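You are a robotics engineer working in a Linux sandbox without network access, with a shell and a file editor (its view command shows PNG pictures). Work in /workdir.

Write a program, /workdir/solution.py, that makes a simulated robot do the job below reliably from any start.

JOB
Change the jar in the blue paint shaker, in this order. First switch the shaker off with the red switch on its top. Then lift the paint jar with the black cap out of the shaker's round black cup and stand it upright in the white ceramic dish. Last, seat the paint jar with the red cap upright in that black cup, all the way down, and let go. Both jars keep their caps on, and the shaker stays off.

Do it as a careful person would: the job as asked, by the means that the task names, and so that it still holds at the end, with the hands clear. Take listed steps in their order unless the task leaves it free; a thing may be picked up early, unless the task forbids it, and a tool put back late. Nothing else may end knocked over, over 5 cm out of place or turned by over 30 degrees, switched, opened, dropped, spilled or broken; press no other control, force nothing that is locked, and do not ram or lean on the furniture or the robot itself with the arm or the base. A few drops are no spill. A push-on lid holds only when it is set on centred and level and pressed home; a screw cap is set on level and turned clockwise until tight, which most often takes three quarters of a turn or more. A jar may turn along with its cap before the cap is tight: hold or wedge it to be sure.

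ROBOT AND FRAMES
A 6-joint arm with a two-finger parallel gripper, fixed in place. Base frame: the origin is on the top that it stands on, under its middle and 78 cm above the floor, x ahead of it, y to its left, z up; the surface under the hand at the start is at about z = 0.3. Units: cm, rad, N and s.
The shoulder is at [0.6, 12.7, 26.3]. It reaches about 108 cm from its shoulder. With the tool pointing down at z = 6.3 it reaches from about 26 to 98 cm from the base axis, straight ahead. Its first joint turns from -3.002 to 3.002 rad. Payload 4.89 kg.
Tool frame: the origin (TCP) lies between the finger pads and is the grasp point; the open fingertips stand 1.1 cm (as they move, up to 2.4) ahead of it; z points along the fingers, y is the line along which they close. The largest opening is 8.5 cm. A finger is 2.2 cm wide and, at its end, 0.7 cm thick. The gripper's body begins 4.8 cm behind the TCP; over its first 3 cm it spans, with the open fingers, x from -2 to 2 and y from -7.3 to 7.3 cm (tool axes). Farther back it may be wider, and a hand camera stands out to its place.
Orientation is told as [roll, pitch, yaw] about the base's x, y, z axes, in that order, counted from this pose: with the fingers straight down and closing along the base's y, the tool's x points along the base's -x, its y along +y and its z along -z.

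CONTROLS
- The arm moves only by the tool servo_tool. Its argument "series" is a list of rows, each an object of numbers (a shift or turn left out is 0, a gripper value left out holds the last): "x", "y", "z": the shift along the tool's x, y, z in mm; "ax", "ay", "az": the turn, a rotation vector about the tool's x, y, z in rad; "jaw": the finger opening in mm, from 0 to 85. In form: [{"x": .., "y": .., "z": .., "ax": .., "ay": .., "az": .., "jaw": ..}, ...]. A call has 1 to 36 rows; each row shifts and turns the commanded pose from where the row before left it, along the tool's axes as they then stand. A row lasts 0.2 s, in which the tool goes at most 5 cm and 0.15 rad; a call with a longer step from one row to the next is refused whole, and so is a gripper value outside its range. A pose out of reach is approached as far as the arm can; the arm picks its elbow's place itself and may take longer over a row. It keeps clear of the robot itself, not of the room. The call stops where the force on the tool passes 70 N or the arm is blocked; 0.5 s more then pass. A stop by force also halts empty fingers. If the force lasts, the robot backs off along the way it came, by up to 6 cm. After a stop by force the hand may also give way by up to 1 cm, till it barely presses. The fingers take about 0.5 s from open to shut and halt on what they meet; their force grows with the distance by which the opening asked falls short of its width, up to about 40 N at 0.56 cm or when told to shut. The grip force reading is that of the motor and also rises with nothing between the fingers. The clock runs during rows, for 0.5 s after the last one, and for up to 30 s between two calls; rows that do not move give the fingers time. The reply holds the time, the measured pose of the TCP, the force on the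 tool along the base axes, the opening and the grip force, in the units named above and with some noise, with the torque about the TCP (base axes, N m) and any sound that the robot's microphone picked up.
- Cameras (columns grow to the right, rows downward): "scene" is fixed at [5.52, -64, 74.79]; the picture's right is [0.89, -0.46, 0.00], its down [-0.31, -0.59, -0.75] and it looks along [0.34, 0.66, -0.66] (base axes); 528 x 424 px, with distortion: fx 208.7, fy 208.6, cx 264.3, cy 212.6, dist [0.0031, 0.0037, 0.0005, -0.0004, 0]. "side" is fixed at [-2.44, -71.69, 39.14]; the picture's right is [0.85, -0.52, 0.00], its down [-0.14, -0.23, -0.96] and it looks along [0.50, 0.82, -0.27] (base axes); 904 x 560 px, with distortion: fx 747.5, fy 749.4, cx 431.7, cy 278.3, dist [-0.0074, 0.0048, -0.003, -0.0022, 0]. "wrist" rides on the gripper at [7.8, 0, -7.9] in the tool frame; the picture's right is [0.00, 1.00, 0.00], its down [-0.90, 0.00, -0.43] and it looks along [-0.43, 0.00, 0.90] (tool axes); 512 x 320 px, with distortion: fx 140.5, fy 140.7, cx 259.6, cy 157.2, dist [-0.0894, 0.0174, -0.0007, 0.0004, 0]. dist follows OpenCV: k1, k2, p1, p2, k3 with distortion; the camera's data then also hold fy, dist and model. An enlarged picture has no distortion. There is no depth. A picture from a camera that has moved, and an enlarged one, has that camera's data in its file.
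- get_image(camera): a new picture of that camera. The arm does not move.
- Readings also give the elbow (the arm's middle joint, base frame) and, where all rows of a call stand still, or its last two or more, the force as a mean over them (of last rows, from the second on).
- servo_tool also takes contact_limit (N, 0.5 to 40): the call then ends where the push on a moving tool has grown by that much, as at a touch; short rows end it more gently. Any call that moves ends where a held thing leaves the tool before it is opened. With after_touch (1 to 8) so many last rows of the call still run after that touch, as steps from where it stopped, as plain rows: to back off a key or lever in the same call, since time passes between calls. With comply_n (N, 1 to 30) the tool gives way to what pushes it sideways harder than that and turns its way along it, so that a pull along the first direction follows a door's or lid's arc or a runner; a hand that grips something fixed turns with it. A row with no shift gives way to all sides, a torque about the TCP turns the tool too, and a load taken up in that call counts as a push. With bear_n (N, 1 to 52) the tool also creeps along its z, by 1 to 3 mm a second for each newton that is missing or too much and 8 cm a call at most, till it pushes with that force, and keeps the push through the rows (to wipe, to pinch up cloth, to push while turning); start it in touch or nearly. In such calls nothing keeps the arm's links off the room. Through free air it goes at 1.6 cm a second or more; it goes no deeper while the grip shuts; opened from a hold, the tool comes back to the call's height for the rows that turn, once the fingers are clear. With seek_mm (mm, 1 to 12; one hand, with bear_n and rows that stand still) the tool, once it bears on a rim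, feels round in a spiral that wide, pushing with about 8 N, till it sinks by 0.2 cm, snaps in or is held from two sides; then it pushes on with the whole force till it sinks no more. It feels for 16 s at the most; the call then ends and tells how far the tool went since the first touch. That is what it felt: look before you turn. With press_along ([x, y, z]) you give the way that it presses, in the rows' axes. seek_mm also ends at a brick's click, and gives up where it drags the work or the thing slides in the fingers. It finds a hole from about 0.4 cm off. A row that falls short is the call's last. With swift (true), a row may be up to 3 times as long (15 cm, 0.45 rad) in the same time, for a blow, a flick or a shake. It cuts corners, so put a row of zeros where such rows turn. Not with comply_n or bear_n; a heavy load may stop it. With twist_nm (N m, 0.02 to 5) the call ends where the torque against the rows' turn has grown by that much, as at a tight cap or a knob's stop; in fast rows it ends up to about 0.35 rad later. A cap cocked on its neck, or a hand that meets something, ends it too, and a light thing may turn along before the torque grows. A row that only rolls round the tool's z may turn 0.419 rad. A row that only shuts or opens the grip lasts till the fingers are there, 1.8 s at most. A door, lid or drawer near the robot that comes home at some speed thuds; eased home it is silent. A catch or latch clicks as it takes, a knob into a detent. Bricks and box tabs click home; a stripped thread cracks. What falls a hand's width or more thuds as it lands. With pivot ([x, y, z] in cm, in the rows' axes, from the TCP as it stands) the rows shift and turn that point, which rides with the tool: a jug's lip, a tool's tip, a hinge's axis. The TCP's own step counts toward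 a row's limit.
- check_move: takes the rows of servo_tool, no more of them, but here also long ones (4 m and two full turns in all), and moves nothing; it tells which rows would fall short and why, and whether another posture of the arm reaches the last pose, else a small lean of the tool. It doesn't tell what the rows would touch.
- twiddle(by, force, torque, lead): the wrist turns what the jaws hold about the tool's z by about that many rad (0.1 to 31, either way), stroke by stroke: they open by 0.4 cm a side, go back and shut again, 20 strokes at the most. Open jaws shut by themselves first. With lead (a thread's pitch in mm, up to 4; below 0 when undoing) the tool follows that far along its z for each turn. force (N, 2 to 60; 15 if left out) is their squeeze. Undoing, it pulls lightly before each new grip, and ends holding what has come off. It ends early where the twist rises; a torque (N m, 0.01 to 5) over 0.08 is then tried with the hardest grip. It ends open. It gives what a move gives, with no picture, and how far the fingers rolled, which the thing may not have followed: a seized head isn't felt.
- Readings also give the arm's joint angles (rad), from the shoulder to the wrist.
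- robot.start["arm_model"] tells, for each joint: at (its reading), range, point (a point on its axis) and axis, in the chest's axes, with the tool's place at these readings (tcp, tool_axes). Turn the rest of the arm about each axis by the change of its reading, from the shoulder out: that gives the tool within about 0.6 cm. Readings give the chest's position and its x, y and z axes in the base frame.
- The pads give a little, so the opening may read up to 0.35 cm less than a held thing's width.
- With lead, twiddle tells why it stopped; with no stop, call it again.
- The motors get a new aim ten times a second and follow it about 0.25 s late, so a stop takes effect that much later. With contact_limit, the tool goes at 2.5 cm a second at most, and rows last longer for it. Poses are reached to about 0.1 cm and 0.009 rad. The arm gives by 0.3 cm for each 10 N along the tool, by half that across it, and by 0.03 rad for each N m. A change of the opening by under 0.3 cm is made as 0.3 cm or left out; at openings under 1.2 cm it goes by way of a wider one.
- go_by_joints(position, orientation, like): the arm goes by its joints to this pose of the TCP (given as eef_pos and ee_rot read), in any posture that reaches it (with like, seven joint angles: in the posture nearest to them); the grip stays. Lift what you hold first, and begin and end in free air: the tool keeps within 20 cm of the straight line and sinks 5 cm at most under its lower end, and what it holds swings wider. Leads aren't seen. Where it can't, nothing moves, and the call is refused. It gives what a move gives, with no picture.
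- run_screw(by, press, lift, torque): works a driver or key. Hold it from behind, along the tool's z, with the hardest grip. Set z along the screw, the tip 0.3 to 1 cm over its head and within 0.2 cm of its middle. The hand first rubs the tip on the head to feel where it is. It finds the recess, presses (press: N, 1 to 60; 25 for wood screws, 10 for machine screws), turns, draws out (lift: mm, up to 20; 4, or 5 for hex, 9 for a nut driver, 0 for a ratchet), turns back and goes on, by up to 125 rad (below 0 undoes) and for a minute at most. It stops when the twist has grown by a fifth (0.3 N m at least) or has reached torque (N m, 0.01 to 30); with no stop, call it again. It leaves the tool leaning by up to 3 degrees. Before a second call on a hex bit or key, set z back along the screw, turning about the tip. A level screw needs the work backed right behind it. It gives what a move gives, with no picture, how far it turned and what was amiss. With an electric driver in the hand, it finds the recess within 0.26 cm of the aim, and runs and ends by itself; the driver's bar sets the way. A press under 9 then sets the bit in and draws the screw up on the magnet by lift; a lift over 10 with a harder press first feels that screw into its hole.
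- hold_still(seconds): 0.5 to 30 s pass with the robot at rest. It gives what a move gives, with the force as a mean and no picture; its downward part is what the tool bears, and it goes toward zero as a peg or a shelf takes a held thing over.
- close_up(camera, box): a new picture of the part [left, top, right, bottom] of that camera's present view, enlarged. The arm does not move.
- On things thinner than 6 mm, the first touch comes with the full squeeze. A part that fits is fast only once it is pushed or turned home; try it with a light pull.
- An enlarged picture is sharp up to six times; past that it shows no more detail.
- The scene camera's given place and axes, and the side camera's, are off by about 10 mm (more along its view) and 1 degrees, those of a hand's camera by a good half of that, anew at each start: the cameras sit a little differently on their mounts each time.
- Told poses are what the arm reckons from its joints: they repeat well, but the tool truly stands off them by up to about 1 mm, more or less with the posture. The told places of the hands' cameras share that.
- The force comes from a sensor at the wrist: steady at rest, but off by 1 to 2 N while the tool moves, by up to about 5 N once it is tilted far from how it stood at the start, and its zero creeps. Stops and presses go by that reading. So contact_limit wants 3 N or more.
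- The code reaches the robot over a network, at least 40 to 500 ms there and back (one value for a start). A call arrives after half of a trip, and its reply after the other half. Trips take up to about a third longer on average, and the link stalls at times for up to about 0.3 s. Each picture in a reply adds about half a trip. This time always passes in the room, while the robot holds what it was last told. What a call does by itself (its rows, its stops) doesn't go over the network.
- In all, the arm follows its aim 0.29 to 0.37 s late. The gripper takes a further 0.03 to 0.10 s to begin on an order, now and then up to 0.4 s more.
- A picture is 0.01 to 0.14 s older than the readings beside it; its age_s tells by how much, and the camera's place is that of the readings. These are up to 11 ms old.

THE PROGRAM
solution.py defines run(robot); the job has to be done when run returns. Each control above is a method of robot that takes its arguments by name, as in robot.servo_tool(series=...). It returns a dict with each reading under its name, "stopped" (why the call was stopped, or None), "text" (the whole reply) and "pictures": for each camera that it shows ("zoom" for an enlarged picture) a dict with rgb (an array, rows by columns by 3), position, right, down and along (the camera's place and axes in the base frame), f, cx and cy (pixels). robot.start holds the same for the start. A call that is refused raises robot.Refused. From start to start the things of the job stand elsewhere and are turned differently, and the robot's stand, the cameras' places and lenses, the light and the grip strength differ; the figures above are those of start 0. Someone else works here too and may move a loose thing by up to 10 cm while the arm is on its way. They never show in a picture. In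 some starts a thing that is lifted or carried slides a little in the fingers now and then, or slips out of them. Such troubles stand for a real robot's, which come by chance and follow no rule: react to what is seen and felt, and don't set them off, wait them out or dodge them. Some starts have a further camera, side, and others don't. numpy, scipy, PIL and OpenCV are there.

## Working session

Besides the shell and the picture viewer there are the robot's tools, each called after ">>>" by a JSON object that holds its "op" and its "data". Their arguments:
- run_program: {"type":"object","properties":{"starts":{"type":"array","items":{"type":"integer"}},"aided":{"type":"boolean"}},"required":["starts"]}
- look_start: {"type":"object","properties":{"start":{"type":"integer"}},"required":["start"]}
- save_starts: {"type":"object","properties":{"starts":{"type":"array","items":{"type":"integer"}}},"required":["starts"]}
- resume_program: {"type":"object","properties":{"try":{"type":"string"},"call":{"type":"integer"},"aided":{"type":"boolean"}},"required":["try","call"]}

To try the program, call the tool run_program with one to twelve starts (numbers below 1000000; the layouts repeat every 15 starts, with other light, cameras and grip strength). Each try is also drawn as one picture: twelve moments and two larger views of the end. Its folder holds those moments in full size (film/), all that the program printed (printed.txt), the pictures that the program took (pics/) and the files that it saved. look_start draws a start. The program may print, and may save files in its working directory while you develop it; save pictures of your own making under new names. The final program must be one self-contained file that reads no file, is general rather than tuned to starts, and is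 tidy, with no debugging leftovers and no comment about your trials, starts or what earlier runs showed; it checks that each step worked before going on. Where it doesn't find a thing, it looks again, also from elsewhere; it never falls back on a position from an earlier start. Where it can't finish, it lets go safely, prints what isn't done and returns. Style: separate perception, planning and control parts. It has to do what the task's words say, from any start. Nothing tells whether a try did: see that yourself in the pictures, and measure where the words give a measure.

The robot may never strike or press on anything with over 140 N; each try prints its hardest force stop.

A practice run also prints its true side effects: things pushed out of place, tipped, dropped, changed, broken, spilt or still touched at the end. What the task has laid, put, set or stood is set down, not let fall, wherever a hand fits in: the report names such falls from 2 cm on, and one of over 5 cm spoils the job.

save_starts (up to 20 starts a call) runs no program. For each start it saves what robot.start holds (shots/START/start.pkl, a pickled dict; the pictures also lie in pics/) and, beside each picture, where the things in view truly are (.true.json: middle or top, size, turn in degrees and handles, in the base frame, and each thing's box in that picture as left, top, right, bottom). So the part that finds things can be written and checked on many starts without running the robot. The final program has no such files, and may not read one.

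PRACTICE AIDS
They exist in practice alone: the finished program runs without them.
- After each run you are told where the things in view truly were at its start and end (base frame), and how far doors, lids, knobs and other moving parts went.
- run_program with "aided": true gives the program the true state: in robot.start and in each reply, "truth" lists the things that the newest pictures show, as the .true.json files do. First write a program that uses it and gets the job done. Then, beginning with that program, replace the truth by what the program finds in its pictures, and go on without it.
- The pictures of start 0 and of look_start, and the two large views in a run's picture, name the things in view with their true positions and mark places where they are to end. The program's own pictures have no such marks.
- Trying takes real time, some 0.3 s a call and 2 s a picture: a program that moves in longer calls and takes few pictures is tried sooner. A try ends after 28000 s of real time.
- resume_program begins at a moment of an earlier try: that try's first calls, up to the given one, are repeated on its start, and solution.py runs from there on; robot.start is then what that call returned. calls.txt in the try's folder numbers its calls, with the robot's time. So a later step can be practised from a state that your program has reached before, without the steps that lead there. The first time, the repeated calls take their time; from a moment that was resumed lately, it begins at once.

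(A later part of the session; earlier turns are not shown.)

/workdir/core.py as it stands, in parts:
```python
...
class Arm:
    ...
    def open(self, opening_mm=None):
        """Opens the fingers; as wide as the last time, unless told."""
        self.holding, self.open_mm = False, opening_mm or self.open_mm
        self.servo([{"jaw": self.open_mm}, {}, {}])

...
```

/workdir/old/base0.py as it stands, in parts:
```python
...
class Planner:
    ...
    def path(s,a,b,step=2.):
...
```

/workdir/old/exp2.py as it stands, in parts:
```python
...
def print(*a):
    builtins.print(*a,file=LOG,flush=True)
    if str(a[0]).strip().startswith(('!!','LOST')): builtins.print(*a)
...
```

>>> {"op": "run_program", "data": {"starts": [168,169,170,171,172,173,174,175,176,177,178,179]}}

```text
start 168: the program ran to its end; ended at 148 s after 101 calls; force stops 0; side effects: none; picture: runs/048_start168/film.png
truly, at the start (base frame, cm): paint shaker switch middle [74.0, 17.9, 5.1], turned to 14.0 degrees (shut -14.0, open 14.0); black paint jar middle [75.4, 23.2, 7.8], turned -168.0 degrees; thinner dish middle [47.3, -36.6, 1.2], turned 153.0 degrees; red paint jar middle [53.7, -15.6, 2.5], turned -45.0 degrees; shaker well top [75.4, 23.3, 5.6], turned -166.0 degrees; red paint jar cap middle [53.7, -15.6, 4.5], turned -45.0 degrees; wax tin middle [59.0, -30.1, 0.8], turned -45.0 degrees; mixing cup middle [73.5, -28.3, 2.1], turned -45.0 degrees; rear left wheel middle [41.2, -4.7, 2.5], turned to -0.0 degrees (shut 0.0, open 360.0); cement brush middle [71.1, -43.6, 0.3], turned -47.0 degrees; rinsing jar middle [75.0, -12.7, 4.3], turned -45.0 degrees; wide paint brush middle [73.7, -41.1, 0.4], turned -41.0 degrees; fine paint brush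 middle [75.9, -38.8, 0.3], turned -44.0 degrees; cocktail stick middle [54.7, -2.2, 0.4], turned -45.0 degrees; mixing cup middle [80.3, -31.5, 2.1], turned -45.0 degrees; dusting brush middle [70.1, -47.9, 0.5], turned -44.0 degrees
truly, at the end (base frame, cm): paint shaker switch middle [74.0, 17.9, 5.1], turned to -14.0 degrees (shut -14.0, open 14.0); black paint jar middle [47.0, -36.3, 2.6], turned 46.0 degrees; thinner dish middle [47.3, -36.6, 1.2], turned 153.0 degrees; red paint jar middle [75.5, 23.1, 7.8], turned 112.0 degrees; shaker well top [75.4, 23.1, 5.6], turned -135.0 degrees; red paint jar cap middle [75.5, 23.1, 9.8], turned 112.0 degrees; shaker cup middle [75.4, 23.1, 6.1], turned to 89549.8 degrees (shut 0.0, open 360.0); paint shaker middle [74.5, 22.2, 2.4], turned -45.0 degrees; bench lamp plug middle [90.0, 22.1, 15.0], turned -45.0 degrees; paint shaker plug middle [73.1, 39.1, 15.0], turned -45.0 degrees; model ladder middle [70.2, 14.4, 0.5], turned -44.0 degrees; paint shaker cord middle [72.2, 35.9, 3.7]; bench lamp cord middle [89.6, 18.9, 3.6]; boom middle [65.7, 10.7, 4.9], turned to 0.0 degrees (shut 0.0, open 45.0); boom extension middle [62.6, 13.8, 5.0], slid to 0.0 (shut 0.0, open 15.0); model ladder middle [69.0, 12.4, 0.5], turned -43.0 degrees
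truly, parts that move: paint shaker switch turns from -14 (shut) to 14 (open) degrees: 14 at the start, -14 to 14 on the way, -14 at the end; rear left wheel turns from 0 (shut) to 360 (open) degrees: -0 at the start, -0 to -0 on the way, -0 at the end; shaker cup turns from 0 (shut) to 360 (open) degrees: 70349.4 at the start, 70349.4 to 89549.8 on the way, 89549.8 at the end; boom turns from 0 (shut) to 45 (open) degrees: 0 at the start, 0 to 0 on the way, 0 at the end; boom extension slides from 0 (shut) to 150 (open) mm: 0 at the start, 0 to 0 on the way, 0 at the end
Done.

start 169: the program ran to its end; ended at 140 s after 99 calls; force stops 0; side effects: none; picture: runs/048_start169/film.png
truly, at the start (base frame, cm): paint shaker switch middle [74.0, 17.9, 5.1], turned to 14.0 degrees (shut -14.0, open 14.0); black paint jar middle [76.0, 23.5, 7.8], turned 13.0 degrees; thinner dish middle [43.0, -31.0, 1.2], turned 99.0 degrees; red paint jar middle [53.7, -15.5, 2.5], turned -45.0 degrees; shaker well top [75.9, 23.4, 5.6], turned 15.0 degrees; red paint jar cap middle [53.7, -15.5, 4.5], turned -45.0 degrees; rinsing jar middle [75.0, -12.7, 4.3], turned -45.0 degrees; wax tin middle [59.1, -30.0, 0.8], turned -45.0 degrees; mixing cup middle [73.6, -28.3, 2.1], turned -45.0 degrees; rear left wheel middle [41.2, -4.7, 2.5], turned to -0.0 degrees (shut 0.0, open 360.0); stirring stick middle [83.7, -2.3, 6.8], turned -41.0 degrees; stirring stick middle [84.7, -3.0, 6.6], turned -45.0 degrees; stirring stick middle [85.3, -4.0, 6.8], turned -49.0 degrees; boom turntable middle [73.2, 3.2, 3.0], turned -45.0 degrees; boom middle [65.7, 10.7, 4.9], turned to 0.0 degrees (shut 0.0, open 45.0)
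truly, at the end (base frame, cm): paint shaker switch middle [74.0, 17.9, 5.1], turned to -14.0 degrees (shut -14.0, open 14.0); black paint jar middle [42.7, -30.7, 2.6], turned 2.0 degrees; thinner dish middle [43.0, -31.0, 1.2], turned 99.0 degrees; red paint jar middle [75.4, 23.2, 7.8], turned 122.0 degrees; shaker well top [75.4, 23.3, 5.6], turned -172.0 degrees; red paint jar cap middle [75.4, 23.2, 9.8], turned 122.0 degrees; shaker cup middle [75.4, 23.3, 6.1], turned to 89153.5 degrees (shut 0.0, open 360.0); paint shaker middle [74.5, 22.2, 2.4], turned -45.0 degrees; bench lamp plug middle [90.0, 22.2, 15.0], turned -45.0 degrees; paint shaker plug middle [73.0, 39.1, 15.0], turned -45.0 degrees; paint shaker cord middle [72.2, 35.9, 3.7]; model ladder middle [70.2, 14.4, 0.5], turned -44.0 degrees; bench lamp cord middle [89.6, 18.9, 3.6]; boom middle [65.7, 10.7, 4.9], turned to 0.0 degrees (shut 0.0, open 45.0); boom extension middle [62.6, 13.8, 5.0], slid to 0.0 (shut 0.0, open 15.0); model ladder middle [69.0, 12.5, 0.5], turned -43.0 degrees
truly, parts that move: paint shaker switch turns from -14 (shut) to 14 (open) degrees: 14 at the start, -14 to 14 on the way, -14 at the end; rear left wheel turns from 0 (shut) to 360 (open) degrees: -0 at the start, -0 to -0 on the way, -0 at the end; boom turns from 0 (shut) to 45 (open) degrees: 0 at the start, 0 to 0 on the way, 0 at the end; shaker cup turns from 0 (shut) to 360 (open) degrees: 71105.4 at the start, 71105.4 to 89153.6 on the way, 89153.5 at the end; boom extension slides from 0 (shut) to 150 (open) mm: 0 at the start, 0 to 0 on the way, 0 at the end
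Done.

start 170: the program ran to its end; ended at 186 s after 99 calls; force stops 0; side effects: none; picture: runs/048_start170/film.png
truly, at the start (base frame, cm): paint shaker switch middle [74.0, 17.9, 5.1], turned to 14.0 degrees (shut -14.0, open 14.0); black paint jar middle [75.8, 23.1, 7.8], turned -59.0 degrees; thinner dish middle [36.6, -44.0, 1.2], turned -97.0 degrees; red paint jar middle [53.7, -15.5, 2.5], turned -45.0 degrees; shaker well top [75.8, 23.1, 5.6], turned -57.0 degrees; red paint jar cap middle [53.7, -15.5, 4.5], turned -45.0 degrees; cocktail stick middle [54.7, -2.2, 0.4], turned -45.0 degrees; boom middle [65.7, 10.7, 4.9], turned to 0.0 degrees (shut 0.0, open 45.0); rear left wheel middle [41.2, -4.7, 2.5], turned to -0.0 degrees (shut 0.0, open 360.0); pin drill middle [59.7, 4.8, 0.7], turned -45.0 degrees; boom extension middle [62.6, 13.8, 5.0], slid to 0.0 (shut 0.0, open 15.0); rinsing jar middle [75.0, -12.7, 4.3], turned -45.0 degrees; boom turntable middle [73.2, 3.2, 3.0], turned -45.0 degrees; wooden stand middle [73.2, 3.2, 1.4], turned -45.0 degrees; stirring stick middle [83.7, -2.3, 6.8], turned -41.0 degrees; model fire axe middle [53.0, 11.6, 0.4], turned -45.0 degrees
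truly, at the end (base frame, cm): paint shaker switch middle [74.0, 17.9, 5.1], turned to -14.0 degrees (shut -14.0, open 14.0); black paint jar middle [36.4, -43.7, 2.6], turned 29.0 degrees; thinner dish middle [36.6, -44.0, 1.2], turned -97.0 degrees; red paint jar middle [75.5, 23.2, 7.8], turned 121.0 degrees; shaker well top [75.4, 23.2, 5.6], turned -136.0 degrees; red paint jar cap middle [75.5, 23.2, 9.8], turned 121.0 degrees; shaker cup middle [75.4, 23.2, 6.1], turned to 111869.4 degrees (shut 0.0, open 360.0); paint shaker middle [74.5, 22.2, 2.4], turned -45.0 degrees; bench lamp plug middle [90.0, 22.2, 15.0], turned -45.0 degrees; paint shaker plug middle [73.0, 39.1, 15.0], turned -45.0 degrees; paint shaker cord middle [72.2, 35.9, 3.7]; model ladder middle [70.2, 14.4, 0.5], turned -44.0 degrees; bench lamp cord middle [89.6, 18.9, 3.6]; boom middle [65.7, 10.7, 4.9], turned to 0.0 degrees (shut 0.0, open 45.0); boom extension middle [62.6, 13.8, 5.0], slid to 0.0 (shut 0.0, open 15.0); model ladder middle [69.0, 12.5, 0.5], turned -43.0 degrees
truly, parts that move: paint shaker switch turns from -14 (shut) to 14 (open) degrees: 14 at the start, -14 to 14 on the way, -14 at the end; boom turns from 0 (shut) to 45 (open) degrees: 0 at the start, 0 to 0 on the way, 0 at the end; rear left wheel turns from 0 (shut) to 360 (open) degrees: -0 at the start, -0 to -0 on the way, -0 at the end; boom extension slides from 0 (shut) to 150 (open) mm: 0 at the start, 0 to 0 on the way, 0 at the end; shaker cup turns from 0 (shut) to 360 (open) degrees: 90383.4 at the start, 90383.4 to 111870 on the way, 111869 at the end; top drawer unit drawer slides from 0 (shut) to 455 (open) mm: 0 at the start, 0 to 0 on the way, 0 at the end
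Done.

start 171: the program ran to its end; ended at 141 s after 105 calls; force stops 0; side effects: none; picture: runs/048_start171/film.png
truly, at the start (base frame, cm): paint shaker switch middle [74.0, 17.9, 5.1], turned to 14.0 degrees (shut -14.0, open 14.0); black paint jar middle [75.9, 23.2, 7.8], turned -41.0 degrees; thinner dish middle [23.0, -28.9, 1.2], turned 52.0 degrees; red paint jar middle [53.7, -15.5, 2.5], turned -45.0 degrees; shaker well top [75.9, 23.2, 5.6], turned -39.0 degrees; red paint jar cap middle [53.7, -15.5, 4.5], turned -45.0 degrees; rear left wheel middle [41.2, -4.7, 2.5], turned to -0.0 degrees (shut 0.0, open 360.0); cocktail stick middle [54.7, -2.2, 0.4], turned -45.0 degrees; wax tin middle [59.1, -30.0, 0.8], turned -45.0 degrees; pin drill middle [59.7, 4.8, 0.7], turned -45.0 degrees; rinsing jar middle [75.0, -12.7, 4.3], turned -45.0 degrees; boom middle [65.7, 10.7, 4.9], turned to 0.0 degrees (shut 0.0, open 45.0); model fire truck middle [34.6, 6.4, 4.4], turned -44.0 degrees; boom extension middle [62.6, 13.8, 5.0], slid to 0.0 (shut 0.0, open 15.0)
truly, at the end (base frame, cm): paint shaker switch middle [74.0, 17.9, 5.1], turned to -14.0 degrees (shut -14.0, open 14.0); black paint jar middle [23.1, -28.7, 2.6], turned -32.0 degrees; thinner dish middle [23.0, -28.9, 1.2], turned 52.0 degrees; red paint jar middle [75.5, 23.1, 7.8], turned 112.0 degrees; shaker well top [75.4, 23.2, 5.6], turned -136.0 degrees; red paint jar cap middle [75.5, 23.1, 9.8], turned 112.0 degrees; shaker cup middle [75.4, 23.2, 6.1], turned to 90629.2 degrees (shut 0.0, open 360.0); paint shaker middle [74.5, 22.2, 2.4], turned -45.0 degrees; bench lamp plug middle [90.0, 22.2, 15.0], turned -45.0 degrees; paint shaker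 plug middle [73.0, 39.1, 15.0], turned -45.0 degrees; paint shaker cord middle [72.2, 35.9, 3.7]; model ladder middle [70.2, 14.4, 0.5], turned -44.0 degrees; bench lamp cord middle [89.6, 18.9, 3.6]; boom middle [65.7, 10.7, 4.9], turned to 0.0 degrees (shut 0.0, open 45.0); boom extension middle [62.6, 13.8, 5.0], slid to 0.0 (shut 0.0, open 15.0); model ladder middle [69.0, 12.5, 0.5], turned -43.0 degrees
truly, parts that move: paint shaker switch turns from -14 (shut) to 14 (open) degrees: 14 at the start, -14 to 14 on the way, -14 at the end; rear left wheel turns from 0 (shut) to 360 (open) degrees: -0 at the start, -0 to -0 on the way, -0 at the end; boom turns from 0 (shut) to 45 (open) degrees: 0 at the start, 0 to 0 on the way, 0 at the end; boom extension slides from 0 (shut) to 150 (open) mm: 0 at the start, 0 to 0 on the way, 0 at the end; shaker cup turns from 0 (shut) to 360 (open) degrees: 73409.4 at the start, 73409.4 to 90629.5 on the way, 90629.2 at the end; front left wheel turns from 0 (shut) to 360 (open) degrees: -0 at the start, -0 to -0 on the way, -0 at the end
Done.

start 172: the program ran to its end; ended at 143 s after 103 calls; force stops 0; side effects: none; picture: runs/048_start172/film.png
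truly, at the start (base frame, cm): paint shaker switch middle [70.5, 21.5, 5.1], turned to 14.0 degrees (shut -14.0, open 14.0); black paint jar middle [71.9, 26.6, 7.8], turned -132.0 degrees; thinner dish middle [20.2, -27.8, 1.2], turned 127.0 degrees; red paint jar middle [50.2, -12.0, 2.5], turned -45.0 degrees; shaker well top [71.9, 26.7, 5.6], turned -130.0 degrees; boom middle [62.2, 14.2, 4.9], turned to 0.0 degrees (shut 0.0, open 45.0); boom extension middle [59.1, 17.3, 5.0], slid to 0.0 (shut 0.0, open 15.0); pin drill middle [56.2, 8.4, 0.7], turned -45.0 degrees; red paint jar cap middle [50.2, -12.0, 4.5], turned -45.0 degrees; boom turntable middle [69.6, 6.7, 3.0], turned -45.0 degrees; wooden stand middle [69.6, 6.7, 1.4], turned -45.0 degrees; rinsing jar middle [71.4, -9.2, 4.3], turned -45.0 degrees; stirring stick middle [80.1, 1.2, 6.8], turned -41.0 degrees; model fire axe middle [49.5, 15.1, 0.4], turned -45.0 degrees; wooden block middle [55.1, 21.2, 2.3], turned -45.0 degrees; model fire axe middle [48.5, 15.4, 0.4], turned -45.0 degrees
truly, at the end (base frame, cm): paint shaker switch middle [70.5, 21.4, 5.1], turned to -14.0 degrees (shut -14.0, open 14.0); black paint jar middle [20.5, -27.9, 2.6], turned -76.0 degrees; thinner dish middle [20.2, -27.8, 1.2], turned 127.0 degrees; red paint jar middle [71.9, 26.9, 7.8], turned 53.0 degrees; shaker well top [71.8, 26.9, 5.6], turned -171.0 degrees; red paint jar cap middle [71.9, 26.9, 9.8], turned 53.0 degrees; shaker cup middle [71.8, 26.9, 6.1], turned to 89153.7 degrees (shut 0.0, open 360.0); paint shaker middle [71.0, 25.8, 2.4], turned -45.0 degrees; bench lamp plug middle [86.5, 25.7, 15.0], turned -45.0 degrees; paint shaker plug middle [69.5, 42.7, 15.0], turned -45.0 degrees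; model ladder middle [66.7, 17.9, 0.5], turned -44.0 degrees; paint shaker cord middle [68.6, 39.5, 3.7]; boom middle [62.2, 14.2, 4.9], turned to 0.0 degrees (shut 0.0, open 45.0); boom extension middle [59.1, 17.3, 5.0], slid to 0.0 (shut 0.0, open 15.0); bench lamp cord middle [86.1, 22.4, 3.6]; model ladder middle [65.5, 16.0, 0.5], turned -43.0 degrees
truly, parts that move: paint shaker switch turns from -14 (shut) to 14 (open) degrees: 14 at the start, -14 to 14 on the way, -14 at the end; boom turns from 0 (shut) to 45 (open) degrees: 0 at the start, 0 to 0 on the way, 0 at the end; boom extension slides from 0 (shut) to 150 (open) mm: 0 at the start, 0 to 0 on the way, 0 at the end; rear left wheel turns from 0 (shut) to 360 (open) degrees: -0 at the start, -0 to -0 on the way, -0 at the end; shaker cup turns from 0 (shut) to 360 (open) degrees: 70529.4 at the start, 70529.4 to 89153.9 on the way, 89153.7 at the end
Done.

start 173: the program ran to its end; ended at 191 s after 136 calls; force stops 0; side effects: none; picture: runs/048_start173/film.png
truly, at the start (base frame, cm): paint shaker switch middle [74.0, 17.9, 5.1], turned to 14.0 degrees (shut -14.0, open 14.0); black paint jar middle [75.4, 23.1, 7.8], turned -150.0 degrees; thinner dish middle [30.1, -33.4, 1.2], turned 98.0 degrees; red paint jar middle [53.7, -15.6, 2.5], turned -45.0 degrees; shaker well top [75.4, 23.2, 5.6], turned -148.0 degrees; red paint jar cap middle [53.7, -15.6, 4.5], turned -45.0 degrees; wax tin middle [59.0, -30.1, 0.8], turned -45.0 degrees
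truly, at the end (base frame, cm): paint shaker switch middle [74.0, 17.9, 5.1], turned to -14.0 degrees (shut -14.0, open 14.0); black paint jar middle [29.9, -33.4, 2.6], turned 168.0 degrees; thinner dish middle [30.1, -33.4, 1.2], turned 98.0 degrees; red paint jar middle [76.0, 23.3, 7.8], turned 113.0 degrees; shaker well top [76.0, 23.4, 5.6], turned 12.0 degrees; red paint jar cap middle [76.0, 23.3, 9.8], turned 113.0 degrees; shaker cup middle [76.0, 23.4, 6.1], turned to 84296.7 degrees (shut 0.0, open 360.0); paint shaker middle [74.5, 22.2, 2.4], turned -45.0 degrees; bench lamp plug middle [90.0, 22.1, 15.0], turned -45.0 degrees; paint shaker plug middle [73.1, 39.1, 15.0], turned -45.0 degrees; paint shaker cord middle [72.2, 35.9, 3.7]; model ladder middle [70.2, 14.4, 0.5], turned -44.0 degrees; bench lamp cord middle [89.6, 18.9, 3.6]; boom middle [65.7, 10.7, 4.9], turned to 0.0 degrees (shut 0.0, open 45.0); boom extension middle [62.6, 13.8, 5.0], slid to 0.0 (shut 0.0, open 15.0); model ladder middle [69.0, 12.4, 0.5], turned -43.0 degrees
truly, parts that move: paint shaker switch turns from -14 (shut) to 14 (open) degrees: 14 at the start, -14 to 14 on the way, -14 at the end; rear left wheel turns from 0 (shut) to 360 (open) degrees: -0 at the start, -0 to -0 on the way, -0 at the end; shaker cup turns from 0 (shut) to 360 (open) degrees: 67307.4 at the start, 67307.4 to 84296.7 on the way, 84296.7 at the end; boom turns from 0 (shut) to 45 (open) degrees: 0 at the start, 0 to 0 on the way, 0 at the end; boom extension slides from 0 (shut) to 150 (open) mm: 0 at the start, 0 to 0 on the way, 0 at the end
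Trying to stand the black jar in the dish: the black jar does not stand where it should.
Done.

start 174: the program ran to its end; ended at 137 s after 97 calls; force stops 0; side effects: none; picture: runs/048_start174/film.png
truly, at the start (base frame, cm): paint shaker switch middle [74.0, 17.9, 5.1], turned to 14.0 degrees (shut -14.0, open 14.0); black paint jar middle [76.0, 23.5, 7.8], turned 13.0 degrees; thinner dish middle [38.3, -44.3, 1.2], turned 115.0 degrees; red paint jar middle [53.7, -15.5, 2.5], turned -45.0 degrees; shaker well top [75.9, 23.4, 5.6], turned 15.0 degrees; red paint jar cap middle [53.7, -15.5, 4.5], turned -45.0 degrees; rear left wheel middle [41.2, -4.7, 2.5], turned to -0.0 degrees (shut 0.0, open 360.0); wax tin middle [59.1, -30.0, 0.8], turned -45.0 degrees; rinsing jar middle [75.0, -12.7, 4.3], turned -45.0 degrees; pin drill middle [59.7, 4.8, 0.7], turned -45.0 degrees; mixing cup middle [73.6, -28.3, 2.1], turned -45.0 degrees
truly, at the end (base frame, cm): paint shaker switch middle [74.0, 17.9, 5.1], turned to -14.0 degrees (shut -14.0, open 14.0); black paint jar middle [38.1, -44.1, 2.6], turned 106.0 degrees; thinner dish middle [38.3, -44.3, 1.2], turned 115.0 degrees; red paint jar middle [75.8, 23.1, 7.8], turned 112.0 degrees; shaker well top [75.8, 23.1, 5.6], turned -64.0 degrees; red paint jar cap middle [75.8, 23.1, 9.8], turned 112.0 degrees; shaker cup middle [75.8, 23.1, 6.1], turned to 85660.9 degrees (shut 0.0, open 360.0); paint shaker middle [74.5, 22.2, 2.4], turned -45.0 degrees; bench lamp plug middle [90.0, 22.2, 15.0], turned -45.0 degrees; paint shaker plug middle [73.0, 39.1, 15.0], turned -45.0 degrees; model ladder middle [70.2, 14.4, 0.5], turned -44.0 degrees; paint shaker cord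 middle [72.2, 35.9, 3.7]; bench lamp cord middle [89.6, 18.9, 3.6]; boom middle [65.7, 10.7, 4.9], turned to 0.0 degrees (shut 0.0, open 45.0); boom extension middle [62.6, 13.8, 5.0], slid to 0.0 (shut 0.0, open 15.0); model ladder middle [69.0, 12.5, 0.5], turned -43.0 degrees
truly, parts that move: paint shaker switch turns from -14 (shut) to 14 (open) degrees: 14 at the start, -14 to 14 on the way, -14 at the end; rear left wheel turns from 0 (shut) to 360 (open) degrees: -0 at the start, -0 to -0 on the way, -0 at the end; shaker cup turns from 0 (shut) to 360 (open) degrees: 67703.4 at the start, 67703.4 to 85661.5 on the way, 85660.9 at the end; boom turns from 0 (shut) to 45 (open) degrees: 0 at the start, 0 to 0 on the way, 0 at the end; boom extension slides from 0 (shut) to 150 (open) mm: 0 at the start, 0 to 0 on the way, 0 at the end
Done.

start 175: the program ran to its end; ended at 153 s after 110 calls; force stops 0; side effects: none; picture: runs/048_start175/film.png
truly, at the start (base frame, cm): paint shaker switch middle [40.3, -65.0, 5.1], turned to 14.0 degrees (shut -14.0, open 14.0); black paint jar middle [42.9, -69.7, 7.8], turned 111.0 degrees; thinner dish middle [48.9, 1.9, 1.2], turned 20.0 degrees; red paint jar middle [31.0, -27.0, 2.5], turned 180.0 degrees; shaker well top [42.9, -69.7, 5.6], turned 113.0 degrees; model fire truck middle [60.1, -29.0, 4.4], turned -179.0 degrees; boom rest middle [70.4, -28.8, 7.5], turned -179.0 degrees; rear right wheel middle [47.7, -32.7, 2.5], turned to -0.0 degrees (shut 0.0, open 360.0); rear left wheel middle [47.5, -25.8, 2.5], turned to -0.0 degrees (shut 0.0, open 360.0); model fire axe middle [50.7, -45.7, 0.4], turned 180.0 degrees; truck cab middle [77.8, -28.7, 6.1], turned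 -179.0 degrees; headlight bezel middle [62.2, -47.6, 0.6], turned -165.0 degrees; headlight bezel middle [60.0, -48.8, 0.6], turned 155.0 degrees; boom extension middle [45.5, -54.0, 5.0], slid to 0.0 (shut 0.0, open 15.0); pin drill middle [41.2, -45.7, 0.7], turned 180.0 degrees; red paint jar cap middle [31.0, -27.0, 4.5], turned 180.0 degrees
truly, at the end (base frame, cm): paint shaker switch middle [40.3, -65.0, 5.1], turned to -14.0 degrees (shut -14.0, open 14.0); black paint jar middle [48.5, 1.8, 2.6], turned 132.0 degrees; thinner dish middle [48.9, 1.9, 1.2], turned 20.0 degrees; red paint jar middle [43.3, -69.6, 7.8], turned 95.0 degrees; shaker well top [43.2, -69.7, 5.6], turned 56.0 degrees; red paint jar cap middle [43.3, -69.6, 9.8], turned 95.0 degrees; shaker cup middle [43.2, -69.7, 6.1], turned to 121556.3 degrees (shut 0.0, open 360.0); paint shaker middle [43.0, -68.4, 2.4], turned 180.0 degrees; bench lamp plug middle [32.0, -79.3, 15.0], turned 180.0 degrees; paint shaker plug middle [56.0, -79.3, 15.0], turned 180.0 degrees; paint shaker cord middle [54.3, -76.4, 3.7]; model ladder middle [40.5, -59.8, 0.5], turned -179.0 degrees; boom middle [41.1, -54.0, 4.9], turned to 0.0 degrees (shut 0.0, open 45.0); boom extension middle [45.5, -54.0, 5.0], slid to 0.0 (shut 0.0, open 15.0); bench lamp cord middle [30.0, -76.7, 3.6]; model ladder middle [40.0, -57.6, 0.5], turned -178.0 degrees
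truly, parts that move: paint shaker switch turns from -14 (shut) to 14 (open) degrees: 14 at the start, -14 to 14 on the way, -14 at the end; rear right wheel turns from 0 (shut) to 360 (open) degrees: -0 at the start, -0 to -0 on the way, -0 at the end; rear left wheel turns from 0 (shut) to 360 (open) degrees: -0 at the start, -0 to -0 on the way, -0 at the end; boom extension slides from 0 (shut) to 150 (open) mm: 0 at the start, 0 to 0 on the way, 0 at the end; front left wheel turns from 0 (shut) to 360 (open) degrees: -0 at the start, -0 to -0 on the way, -0 at the end; boom turns from 0 (shut) to 45 (open) degrees: 0 at the start, 0 to 0 on the way, 0 at the end; shaker cup turns from 0 (shut) to 360 (open) degrees: 103145 at the start, 103145 to 121556 on the way, 121556 at the end
Done.

start 176: the program ran to its end; ended at 167 s after 101 calls; force stops 0; side effects: none; picture: runs/048_start176/film.png
truly, at the start (base frame, cm): paint shaker switch middle [74.0, 17.9, 5.1], turned to 14.0 degrees (shut -14.0, open 14.0); black paint jar middle [75.6, 23.1, 7.8], turned -111.0 degrees; thinner dish middle [24.5, -22.9, 1.2], turned -128.0 degrees; red paint jar middle [53.7, -15.5, 2.5], turned -45.0 degrees; shaker well top [75.6, 23.1, 5.6], turned -109.0 degrees; magnifier head middle [13.0, 29.7, 47.4], turned to -0.0 degrees (shut -15.0, open 60.0); boom rest middle [27.2, 13.6, 7.5], turned -44.0 degrees; model fire truck middle [34.6, 6.4, 4.4], turned -44.0 degrees; truck cab middle [21.8, 18.7, 6.1], turned -44.0 degrees; ladder bracket middle [42.3, 16.3, 0.5], turned 108.0 degrees; ladder bracket middle [40.5, 17.8, 0.5], turned -53.0 degrees; rear left wheel middle [41.2, -4.7, 2.5], turned to -0.0 degrees (shut 0.0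, open 360.0); front left wheel middle [20.6, 14.1, 2.5], turned to -0.0 degrees (shut 0.0, open 360.0); model fire axe middle [48.9, 12.0, 0.4], turned -45.0 degrees; model fire axe middle [49.9, 11.9, 0.4], turned -45.0 degrees; model fire axe middle [52.1, 11.8, 0.4], turned -45.0 degrees
truly, at the end (base frame, cm): paint shaker switch middle [74.0, 17.9, 5.1], turned to -14.0 degrees (shut -14.0, open 14.0); black paint jar middle [24.6, -22.9, 2.6], turned -145.0 degrees; thinner dish middle [24.5, -22.9, 1.2], turned -128.0 degrees; red paint jar middle [75.4, 23.5, 7.8], turned 112.0 degrees; shaker well top [75.4, 23.5, 5.6], turned 158.0 degrees; red paint jar cap middle [75.4, 23.5, 9.8], turned 112.0 degrees; shaker cup middle [75.4, 23.5, 6.1], turned to 106762.6 degrees (shut 0.0, open 360.0); paint shaker middle [74.5, 22.2, 2.4], turned -45.0 degrees; bench lamp plug middle [90.0, 22.2, 15.0], turned -45.0 degrees; paint shaker plug middle [73.0, 39.1, 15.0], turned -45.0 degrees; paint shaker cord middle [72.2, 35.9, 3.7]; model ladder middle [70.2, 14.4, 0.5], turned -44.0 degrees; bench lamp cord middle [89.6, 18.9, 3.6]; boom middle [65.7, 10.7, 4.9], turned to 0.0 degrees (shut 0.0, open 45.0); boom extension middle [62.6, 13.8, 5.0], slid to 0.0 (shut 0.0, open 15.0); model ladder middle [69.0, 12.5, 0.5], turned -43.0 degrees
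truly, parts that move: paint shaker switch turns from -14 (shut) to 14 (open) degrees: 14 at the start, -14 to 14 on the way, -14 at the end; magnifier head turns from -15 (shut) to 60 (open) degrees: -0 at the start, -0 to -0 on the way, -0 at the end; rear left wheel turns from 0 (shut) to 360 (open) degrees: -0 at the start, -0 to -0 on the way, -0 at the end; front left wheel turns from 0 (shut) to 360 (open) degrees: -0 at the start, -0 to -0 on the way, -0 at the end; shaker cup turns from 0 (shut) to 360 (open) degrees: 87017.4 at the start, 87017.4 to 106763 on the way, 106763 at the end; boom turns from 0 (shut) to 45 (open) degrees: 0 at the start, 0 to 0 on the way, 0 at the end; boom extension slides from 0 (shut) to 150 (open) mm: 0 at the start, 0 to 0 on the way, 0 at the end
Done.

start 177: the program ran to its end; ended at 148 s after 105 calls; force stops 0; side effects: none; picture: runs/048_start177/film.png
truly, at the start (base frame, cm): paint shaker switch middle [74.0, 17.9, 5.1], turned to 14.0 degrees (shut -14.0, open 14.0); black paint jar middle [75.8, 23.6, 7.8], turned 49.0 degrees; thinner dish middle [21.2, -29.5, 1.2], turned 75.0 degrees; red paint jar middle [53.7, -15.5, 2.5], turned -45.0 degrees; shaker well top [75.8, 23.6, 5.6], turned 51.0 degrees; red paint jar cap middle [53.7, -15.5, 4.5], turned -45.0 degrees; rinsing jar middle [75.0, -12.7, 4.3], turned -45.0 degrees; stirring stick middle [83.7, -2.3, 6.8], turned -41.0 degrees; boom turntable middle [73.2, 3.2, 3.0], turned -45.0 degrees; boom middle [65.7, 10.7, 4.9], turned to 0.0 degrees (shut 0.0, open 45.0); stirring stick middle [84.7, -3.0, 6.6], turned -45.0 degrees; stirring stick middle [85.3, -4.0, 6.8], turned -49.0 degrees; pin drill middle [59.7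, 4.8, 0.7], turned -45.0 degrees; wooden stand middle [73.2, 3.2, 1.4], turned -45.0 degrees; boom extension middle [62.6, 13.8, 5.0], slid to 0.0 (shut 0.0, open 15.0); rear left wheel middle [41.2, -4.7, 2.5], turned to -0.0 degrees (shut 0.0, open 360.0)
truly, at the end (base frame, cm): paint shaker switch middle [74.0, 17.9, 5.1], turned to -14.0 degrees (shut -14.0, open 14.0); black paint jar middle [21.4, -29.5, 2.6], turned -155.0 degrees; thinner dish middle [21.2, -29.5, 1.2], turned 75.0 degrees; red paint jar middle [75.3, 23.6, 7.8], turned 112.0 degrees; shaker well top [75.4, 23.5, 5.6], turned 152.0 degrees; red paint jar cap middle [75.3, 23.6, 9.8], turned 112.0 degrees; shaker cup middle [75.4, 23.5, 6.1], turned to 92717.2 degrees (shut 0.0, open 360.0); paint shaker middle [74.5, 22.2, 2.4], turned -45.0 degrees; bench lamp plug middle [90.0, 22.2, 15.0], turned -45.0 degrees; paint shaker plug middle [73.0, 39.1, 15.0], turned -45.0 degrees; paint shaker cord middle [72.2, 35.9, 3.7]; model ladder middle [70.2, 14.4, 0.5], turned -44.0 degrees; bench lamp cord middle [89.6, 18.9, 3.6]; boom middle [65.7, 10.7, 4.9], turned to 0.0 degrees (shut 0.0, open 45.0); boom extension middle [62.6, 13.8, 5.0], slid to 0.0 (shut 0.0, open 15.0); model ladder middle [69.0, 12.5, 0.5], turned -43.0 degrees
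truly, parts that move: paint shaker switch turns from -14 (shut) to 14 (open) degrees: 14 at the start, -14 to 14 on the way, -14 at the end; boom turns from 0 (shut) to 45 (open) degrees: 0 at the start, 0 to 0 on the way, 0 at the end; boom extension slides from 0 (shut) to 150 (open) mm: 0 at the start, 0 to 0 on the way, 0 at the end; rear left wheel turns from 0 (shut) to 360 (open) degrees: -0 at the start, -0 to -0 on the way, -0 at the end; shaker cup turns from 0 (shut) to 360 (open) degrees: 74471.4 at the start, 74471.4 to 92717.5 on the way, 92717.2 at the end; front left wheel turns from 0 (shut) to 360 (open) degrees: -0 at the start, -0 to -0 on the way, -0 at the end
Done.

start 178: the program ran to its end; ended at 172 s after 96 calls; force stops 0; side effects: none; picture: runs/048_start178/film.png
truly, at the start (base frame, cm): paint shaker switch middle [74.0, 17.9, 5.1], turned to 14.0 degrees (shut -14.0, open 14.0); black paint jar middle [76.0, 23.3, 7.8], turned -23.0 degrees; thinner dish middle [48.5, -42.4, 1.2], turned 125.0 degrees; red paint jar middle [53.7, -15.5, 2.5], turned -45.0 degrees; shaker well top [75.9, 23.3, 5.6], turned -21.0 degrees; red paint jar cap middle [53.7, -15.5, 4.5], turned -45.0 degrees; rinsing jar middle [75.0, -12.7, 4.3], turned -45.0 degrees; rear left wheel middle [41.2, -4.7, 2.5], turned to -0.0 degrees (shut 0.0, open 360.0); boom middle [65.7, 10.7, 4.9], turned to 0.0 degrees (shut 0.0, open 45.0); pin drill middle [59.7, 4.8, 0.7], turned -45.0 degrees; boom turntable middle [73.2, 3.2, 3.0], turned -45.0 degrees; boom extension middle [62.6, 13.8, 5.0], slid to 0.0 (shut 0.0, open 15.0); stirring stick middle [83.7, -2.3, 6.8], turned -41.0 degrees; stirring stick middle [84.7, -3.0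, 6.6], turned -45.0 degrees; wooden stand middle [73.2, 3.2, 1.4], turned -45.0 degrees; stirring stick middle [85.3, -4.0, 6.8], turned -49.0 degrees
truly, at the end (base frame, cm): paint shaker switch middle [74.0, 17.9, 5.1], turned to -14.0 degrees (shut -14.0, open 14.0); black paint jar middle [48.5, -42.2, 2.6], turned -18.0 degrees; thinner dish middle [48.5, -42.4, 1.2], turned 125.0 degrees; red paint jar middle [75.4, 23.5, 7.8], turned 102.0 degrees; shaker well top [75.4, 23.5, 5.6], turned 152.0 degrees; red paint jar cap middle [75.4, 23.5, 9.8], turned 102.0 degrees; shaker cup middle [75.4, 23.5, 6.1], turned to 107477.4 degrees (shut 0.0, open 360.0); paint shaker middle [74.5, 22.2, 2.4], turned -45.0 degrees; bench lamp plug middle [90.0, 22.2, 15.0], turned -45.0 degrees; paint shaker plug middle [73.0, 39.1, 15.0], turned -45.0 degrees; paint shaker cord middle [72.2, 35.9, 3.7]; model ladder middle [70.2, 14.4, 0.5], turned -44.0 degrees; bench lamp cord middle [89.6, 18.9, 3.6]; boom middle [65.7, 10.7, 4.9], turned to 0.0 degrees (shut 0.0, open 45.0); boom extension middle [62.6, 13.8, 5.0], slid to 0.0 (shut 0.0, open 15.0); model ladder middle [69.0, 12.5, 0.5], turned -43.0 degrees
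truly, parts that move: paint shaker switch turns from -14 (shut) to 14 (open) degrees: 14 at the start, -14 to 14 on the way, -14 at the end; rear left wheel turns from 0 (shut) to 360 (open) degrees: -0 at the start, -0 to -0 on the way, -0 at the end; boom turns from 0 (shut) to 45 (open) degrees: 0 at the start, 0 to 0 on the way, 0 at the end; boom extension slides from 0 (shut) to 150 (open) mm: 0 at the start, 0 to 0 on the way, 0 at the end; shaker cup turns from 0 (shut) to 360 (open) degrees: 86027.4 at the start, 86027.4 to 107477 on the way, 107477 at the end; top drawer unit drawer slides from 0 (shut) to 455 (open) mm: 0 at the start, 0 to 0 on the way, 0 at the end
Done.

start 179: the program ran to its end; ended at 163 s after 113 calls; force stops 0; side effects: none; picture: runs/048_start179/film.png
truly, at the start (base frame, cm): paint shaker switch middle [40.3, -65.0, 5.1], turned to 14.0 degrees (shut -14.0, open 14.0); black paint jar middle [42.7, -70.0, 7.8], turned -179.0 degrees; thinner dish middle [39.5, 5.1, 1.2], turned -3.0 degrees; red paint jar middle [31.0, -27.0, 2.5], turned 180.0 degrees; shaker well top [42.7, -70.0, 5.6], turned -177.0 degrees; styrene strip middle [4.9, -70.6, 23.2], turned 179.0 degrees; top left parts cabinet drawer middle [3.1, -71.7, 24.8], slid to 0.0 (shut 0.0, open 12.5); styrene strip middle [1.3, -70.6, 23.2], turned -178.0 degrees; styrene rod middle [-4.8, -70.7, 23.5], turned 179.0 degrees; styrene strip middle [4.9, -70.6, 15.9], turned 179.0 degrees; top second parts cabinet drawer middle [-6.6, -71.7, 24.8], slid to 0.0 (shut 0.0, open 12.5); second left parts cabinet drawer middle [3.1, -71.7, 17.5], slid to 0.0 (shut 0.0, open 12.5); styrene strip middle [1.3, -70.6, 15.9], turned -178.0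 degrees; styrene rod middle [-8.4, -70.6, 23.5], turned -178.0 degrees; stirring stick middle [16.8, -57.5, 6.8], turned 176.0 degrees; stirring stick middle [18.0, -57.7, 6.6], turned 180.0 degrees
truly, at the end (base frame, cm): paint shaker switch middle [40.3, -65.0, 5.1], turned to -14.0 degrees (shut -14.0, open 14.0); black paint jar middle [39.4, 4.8, 2.6], turned 76.0 degrees; thinner dish middle [39.5, 5.1, 1.2], turned -2.0 degrees; red paint jar middle [43.0, -70.3, 7.8], turned 94.0 degrees; shaker well top [43.0, -70.3, 5.6], turned -91.0 degrees; red paint jar cap middle [43.0, -70.3, 9.8], turned 94.0 degrees; shaker cup middle [43.0, -70.3, 6.1], turned to 136529.4 degrees (shut 0.0, open 360.0); paint shaker middle [43.0, -68.4, 2.4], turned -180.0 degrees; bench lamp plug middle [32.0, -79.3, 15.0], turned 180.0 degrees; paint shaker plug middle [56.0, -79.3, 15.0], turned 180.0 degrees; paint shaker cord middle [54.3, -76.4, 3.7]; model ladder middle [40.5, -59.8, 0.5], turned -179.0 degrees; bench lamp cord middle [30.0, -76.7, 3.6]; boom middle [41.1, -54.0, 4.9], turned to 0.0 degrees (shut 0.0, open 45.0); boom extension middle [45.5, -54.0, 5.0], slid to 0.0 (shut 0.0, open 15.0); model ladder middle [40.0, -57.6, 0.5], turned -178.0 degrees
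truly, parts that move: paint shaker switch turns from -14 (shut) to 14 (open) degrees: 14 at the start, -14 to 14 on the way, -14 at the end; top left parts cabinet drawer slides from 0 (shut) to 125 (open) mm: 0 at the start, 0 to 0 on the way, 0 at the end; top second parts cabinet drawer slides from 0 (shut) to 125 (open) mm: 0 at the start, 0 to 0 on the way, 0 at the end; second left parts cabinet drawer slides from 0 (shut) to 125 (open) mm: 0 at the start, 0 to 0 on the way, 0 at the end; rear left wheel turns from 0 (shut) to 360 (open) degrees: -0 at the start, -0 to -0 on the way, -0 at the end; rear right wheel turns from 0 (shut) to 360 (open) degrees: -0 at the start, -0 to -0 on the way, -0 at the end; front left wheel turns from 0 (shut) to 360 (open) degrees: -0 at the start, -0 to -0 on the way, -0 at the end; shaker cup turns from 0 (shut) to 360 (open) degrees: 118031 at the start, 118031 to 136530 on the way, 136529 at the end
Done.
```

```bash
cd /workdir && ls runs/048_start173 runs/048_start173/pics | head -100; cut -c1-170 runs/048_start173/calls.txt | sed -n 1,140p
```

```text
runs/048_start173:
calls.txt
film
film.png
pics
printed.txt
solution.py

runs/048_start173/pics:
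000_scene.json
000_scene.png
000_side.json
000_side.png
000_wrist.json
000_wrist.png
001_wrist.json
001_wrist.png
002_zoom.json
002_zoom.png
003_scene.json
003_scene.png
004_zoom.json
004_zoom.png
005_zoom.json
005_zoom.png
006_side.json
006_side.png
007_zoom.json
007_zoom.png
012_zoom.json
012_zoom.png
015_zoom.json
015_zoom.png
019_zoom.json
019_zoom.png
022_zoom.json
022_zoom.png
023_wrist.json
023_wrist.png
025_zoom.json
025_zoom.png
026_wrist.json
026_wrist.png
027_zoom.json
027_zoom.png
030_wrist.json
030_wrist.png
031_zoom.json
031_zoom.png
040_zoom.json
040_zoom.png
042_zoom.json
042_zoom.png
045_zoom.json
045_zoom.png
047_zoom.json
047_zoom.png
051_zoom.json
051_zoom.png
053_zoom.json
053_zoom.png
062_wrist.json
062_wrist.png
063_zoom.json
063_zoom.png
064_zoom.json
064_zoom.png
067_zoom.json
067_zoom.png
068_zoom.json
068_zoom.png
075_wrist.json
075_wrist.png
076_zoom.json
076_zoom.png
077_zoom.json
077_zoom.png
081_wrist.json
081_wrist.png
084_wrist.json
084_wrist.png
086_wrist.json
086_wrist.png
089_zoom.json
089_zoom.png
091_zoom.json
091_zoom.png
094_zoom.json
094_zoom.png
097_zoom.json
097_zoom.png
100_zoom.json
100_zoom.png
103_zoom.json
103_zoom.png
110_wrist.json
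110_wrist.png
111_zoom.json
111_zoom.png
112_zoom.json
1 0.1 s get_image
2 0.2 s close_up
3 0.5 s get_image
4 0.6 s close_up
5 0.9 s close_up
6 1.2 s get_image
7 1.4 s close_up
8 5.2 s servo_tool
9 9.0 s servo_tool
10 10.1 s hold_still
11 10.2 s close_up
12 12.8 s servo_tool
13 13.9 s hold_still
14 13.9 s close_up
15 16.6 s servo_tool
16 17.7 s hold_still
17 17.7 s close_up
18 20.3 s servo_tool
19 21.4 s hold_still
20 21.4 s close_up
21 23.6 s get_image
22 23.8 s close_up
23 24.1 s get_image
24 24.3 s close_up
25 31.7 s servo_tool
26 31.7 s get_image
27 31.8 s close_up
28 33.9 s servo_tool
29 38.9 s servo_tool
30 42.0 s servo_tool
31 44.2 s servo_tool
32 45.9 s servo_tool
33 47.2 s hold_still
34 47.3 s close_up
35 48.4 s hold_still
36 48.5 s close_up
37 49.7 s hold_still
38 49.8 s close_up
39 53.8 s servo_tool
40 53.8 s close_up
41 55.2 s servo_tool
42 56.2 s servo_tool
43 56.3 s close_up
44 58.4 s servo_tool
45 58.5 s close_up
46 60.0 s servo_tool
47 61.0 s servo_tool
48 62.7 s servo_tool
49 63.5 s servo_tool
50 71.8 s servo_tool
51 72.6 s servo_tool
52 72.7 s get_image
53 72.8 s close_up
54 72.9 s close_up
55 77.4 s servo_tool
56 77.4 s close_up
57 77.5 s close_up
58 82.3 s servo_tool
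59 83.8 s servo_tool
60 85.6 s servo_tool
61 87.7 s servo_tool
62 88.6 s servo_tool
63 88.6 s get_image
64 88.7 s close_up
65 88.8 s close_up
66 90.2 s servo_tool
67 92.4 s servo_tool
68 92.4 s get_image
69 95.7 s servo_tool
70 95.8 s get_image
71 99.0 s servo_tool
72 99.1 s get_image
73 104.8 s servo_tool
74 104.9 s close_up
75 108.0 s servo_tool
76 108.0 s close_up
77 111.3 s servo_tool
78 111.3 s close_up
79 118.7 s servo_tool
80 118.7 s close_up
81 120.1 s servo_tool
82 123.1 s servo_tool
83 123.2 s close_up
84 125.5 s servo_tool
85 125.6 s close_up
86 127.1 s servo_tool
87 128.2 s servo_tool
88 129.8 s servo_tool
89 132.0 s servo_tool
90 132.9 s servo_tool
91 133.0 s get_image
92 133.1 s close_up
93 133.2 s close_up
94 138.2 s servo_tool
95 138.2 s close_up
96 138.3 s close_up
97 143.1 s servo_tool
98 144.6 s servo_tool
99 146.4 s servo_tool
100 148.5 s servo_tool
101 149.3 s servo_tool
102 149.4 s get_image
103 149.5 s close_up
104 149.6 s close_up
105 153.7 s servo_tool
106 153.7 s close_up
107 155.1 s servo_tool
108 158.3 s servo_tool
109 158.3 s close_up
110 160.7 s servo_tool
111 160.7 s close_up
112 162.2 s servo_tool
113 163.3 s servo_tool
114 164.9 s servo_tool
115 167.2 s servo_tool
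116 173.2 s servo_tool
117 173.3 s get_image
118 173.4 s close_up
119 173.6 s close_up
120 173.7 s close_up
121 176.1 s servo_tool
122 176.2 s close_up
123 177.4 s close_up
124 181.2 s servo_tool
125 182.7 s servo_tool
126 184.5 s servo_tool
127 184.6 s close_up
128 184.7 s close_up
129 184.9 s close_up
130 187.6 s hold_still
131 187.7 s close_up
132 188.8 s hold_still
133 188.9 s close_up
134 190.1 s hold_still
135 190.2 s close_up
136 191.1 s servo_tool
```

View /workdir/runs/048_start173/film.png

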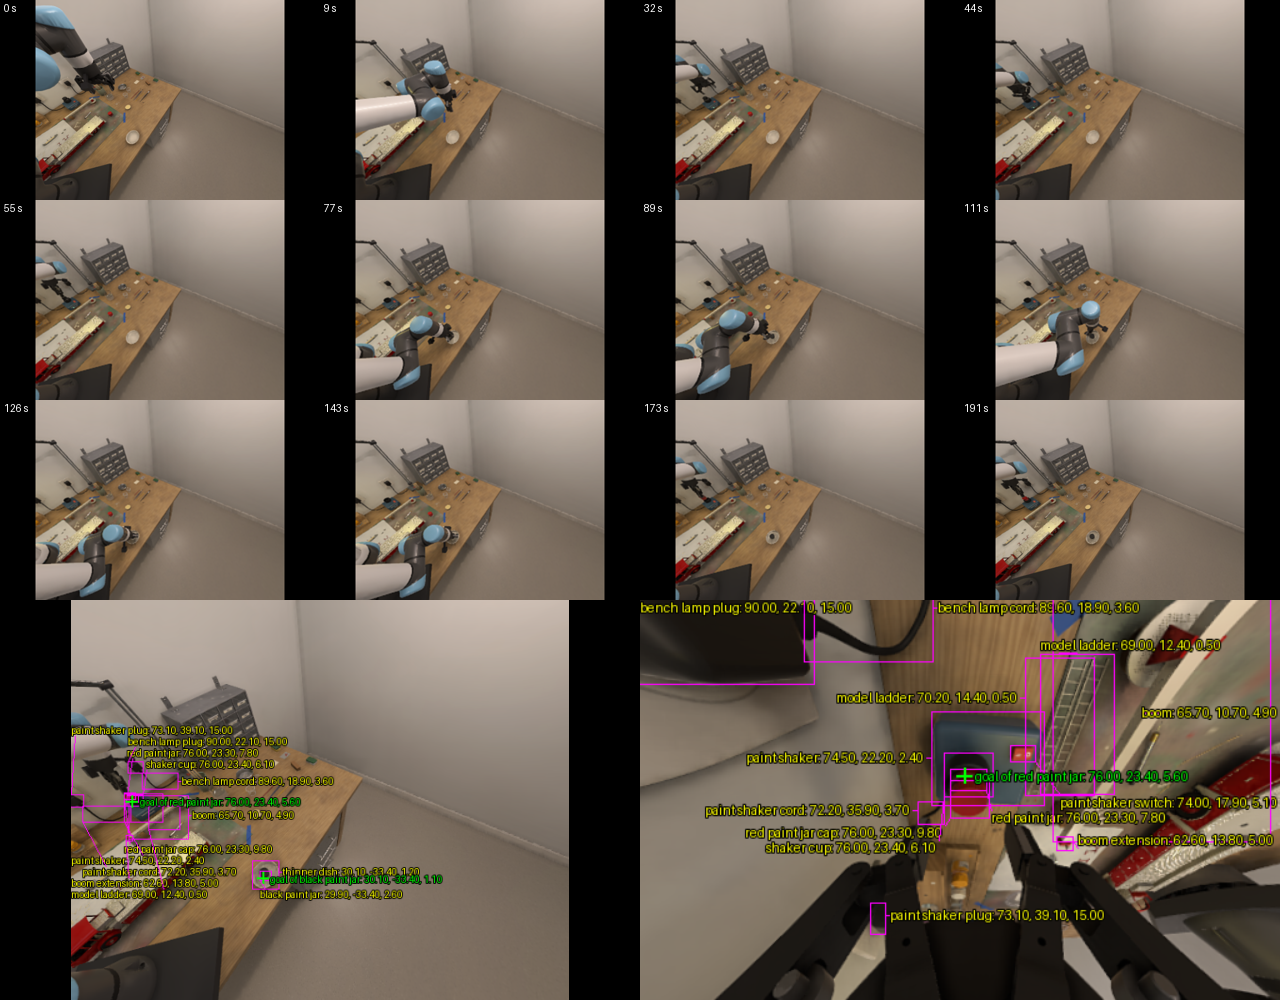

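```bash
cd /workdir && cat > t100.py <<'E'
import json,cv2,numpy as np,sys
from core import *
d='runs/048_start173/pics/'
import glob,os
names=sorted(os.path.basename(f)[:-4] for f in glob.glob(d+'*.png'))
print(names[20:])
def load(n):
    j=json.load(open(d+n+'.json'));j['rgb']=cv2.imread(d+n+'.png')[:,:,::-1];return j
ims=[cv2.resize(cv2.imread(d+n+'.png'),(512,320)) for n in ['067_zoom','068_zoom','076_zoom','077_zoom','089_zoom','097_zoom']]
cv2.imwrite('m.png',np.vstack([np.hstack(ims[i:i+2]) for i in (0,2,4)]))
print({k:v for k,v in load('077_zoom').items() if k!='rgb'})
E
python t100.py
```

```text
['040_zoom', '042_zoom', '045_zoom', '047_zoom', '051_zoom', '053_zoom', '062_wrist', '063_zoom', '064_zoom', '067_zoom', '068_zoom', '075_wrist', '076_zoom', '077_zoom', '081_wrist', '084_wrist', '086_wrist', '089_zoom', '091_zoom', '094_zoom', '097_zoom', '100_zoom', '103_zoom', '110_wrist', '111_zoom', '112_zoom', '114_zoom', '115_zoom', '122_wrist', '123_zoom', '124_zoom', '127_zoom', '130_zoom', '132_zoom', '140_wrist', '141_zoom', '142_zoom', '143_zoom', '145_zoom', '146_zoom', '151_zoom', '152_zoom', '153_zoom', '155_zoom', '157_zoom', '159_zoom']
{'position': [25.92, -24.57, 20.65], 'right': [0.9024, 0.4309, 0.0015], 'down': [0.3287, -0.6906, 0.6442], 'along': [0.2786, -0.5808, -0.7649], 'f': 611.8, 'cx': 249.7, 'cy': 275.2, 'age_s': 0.054}
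```

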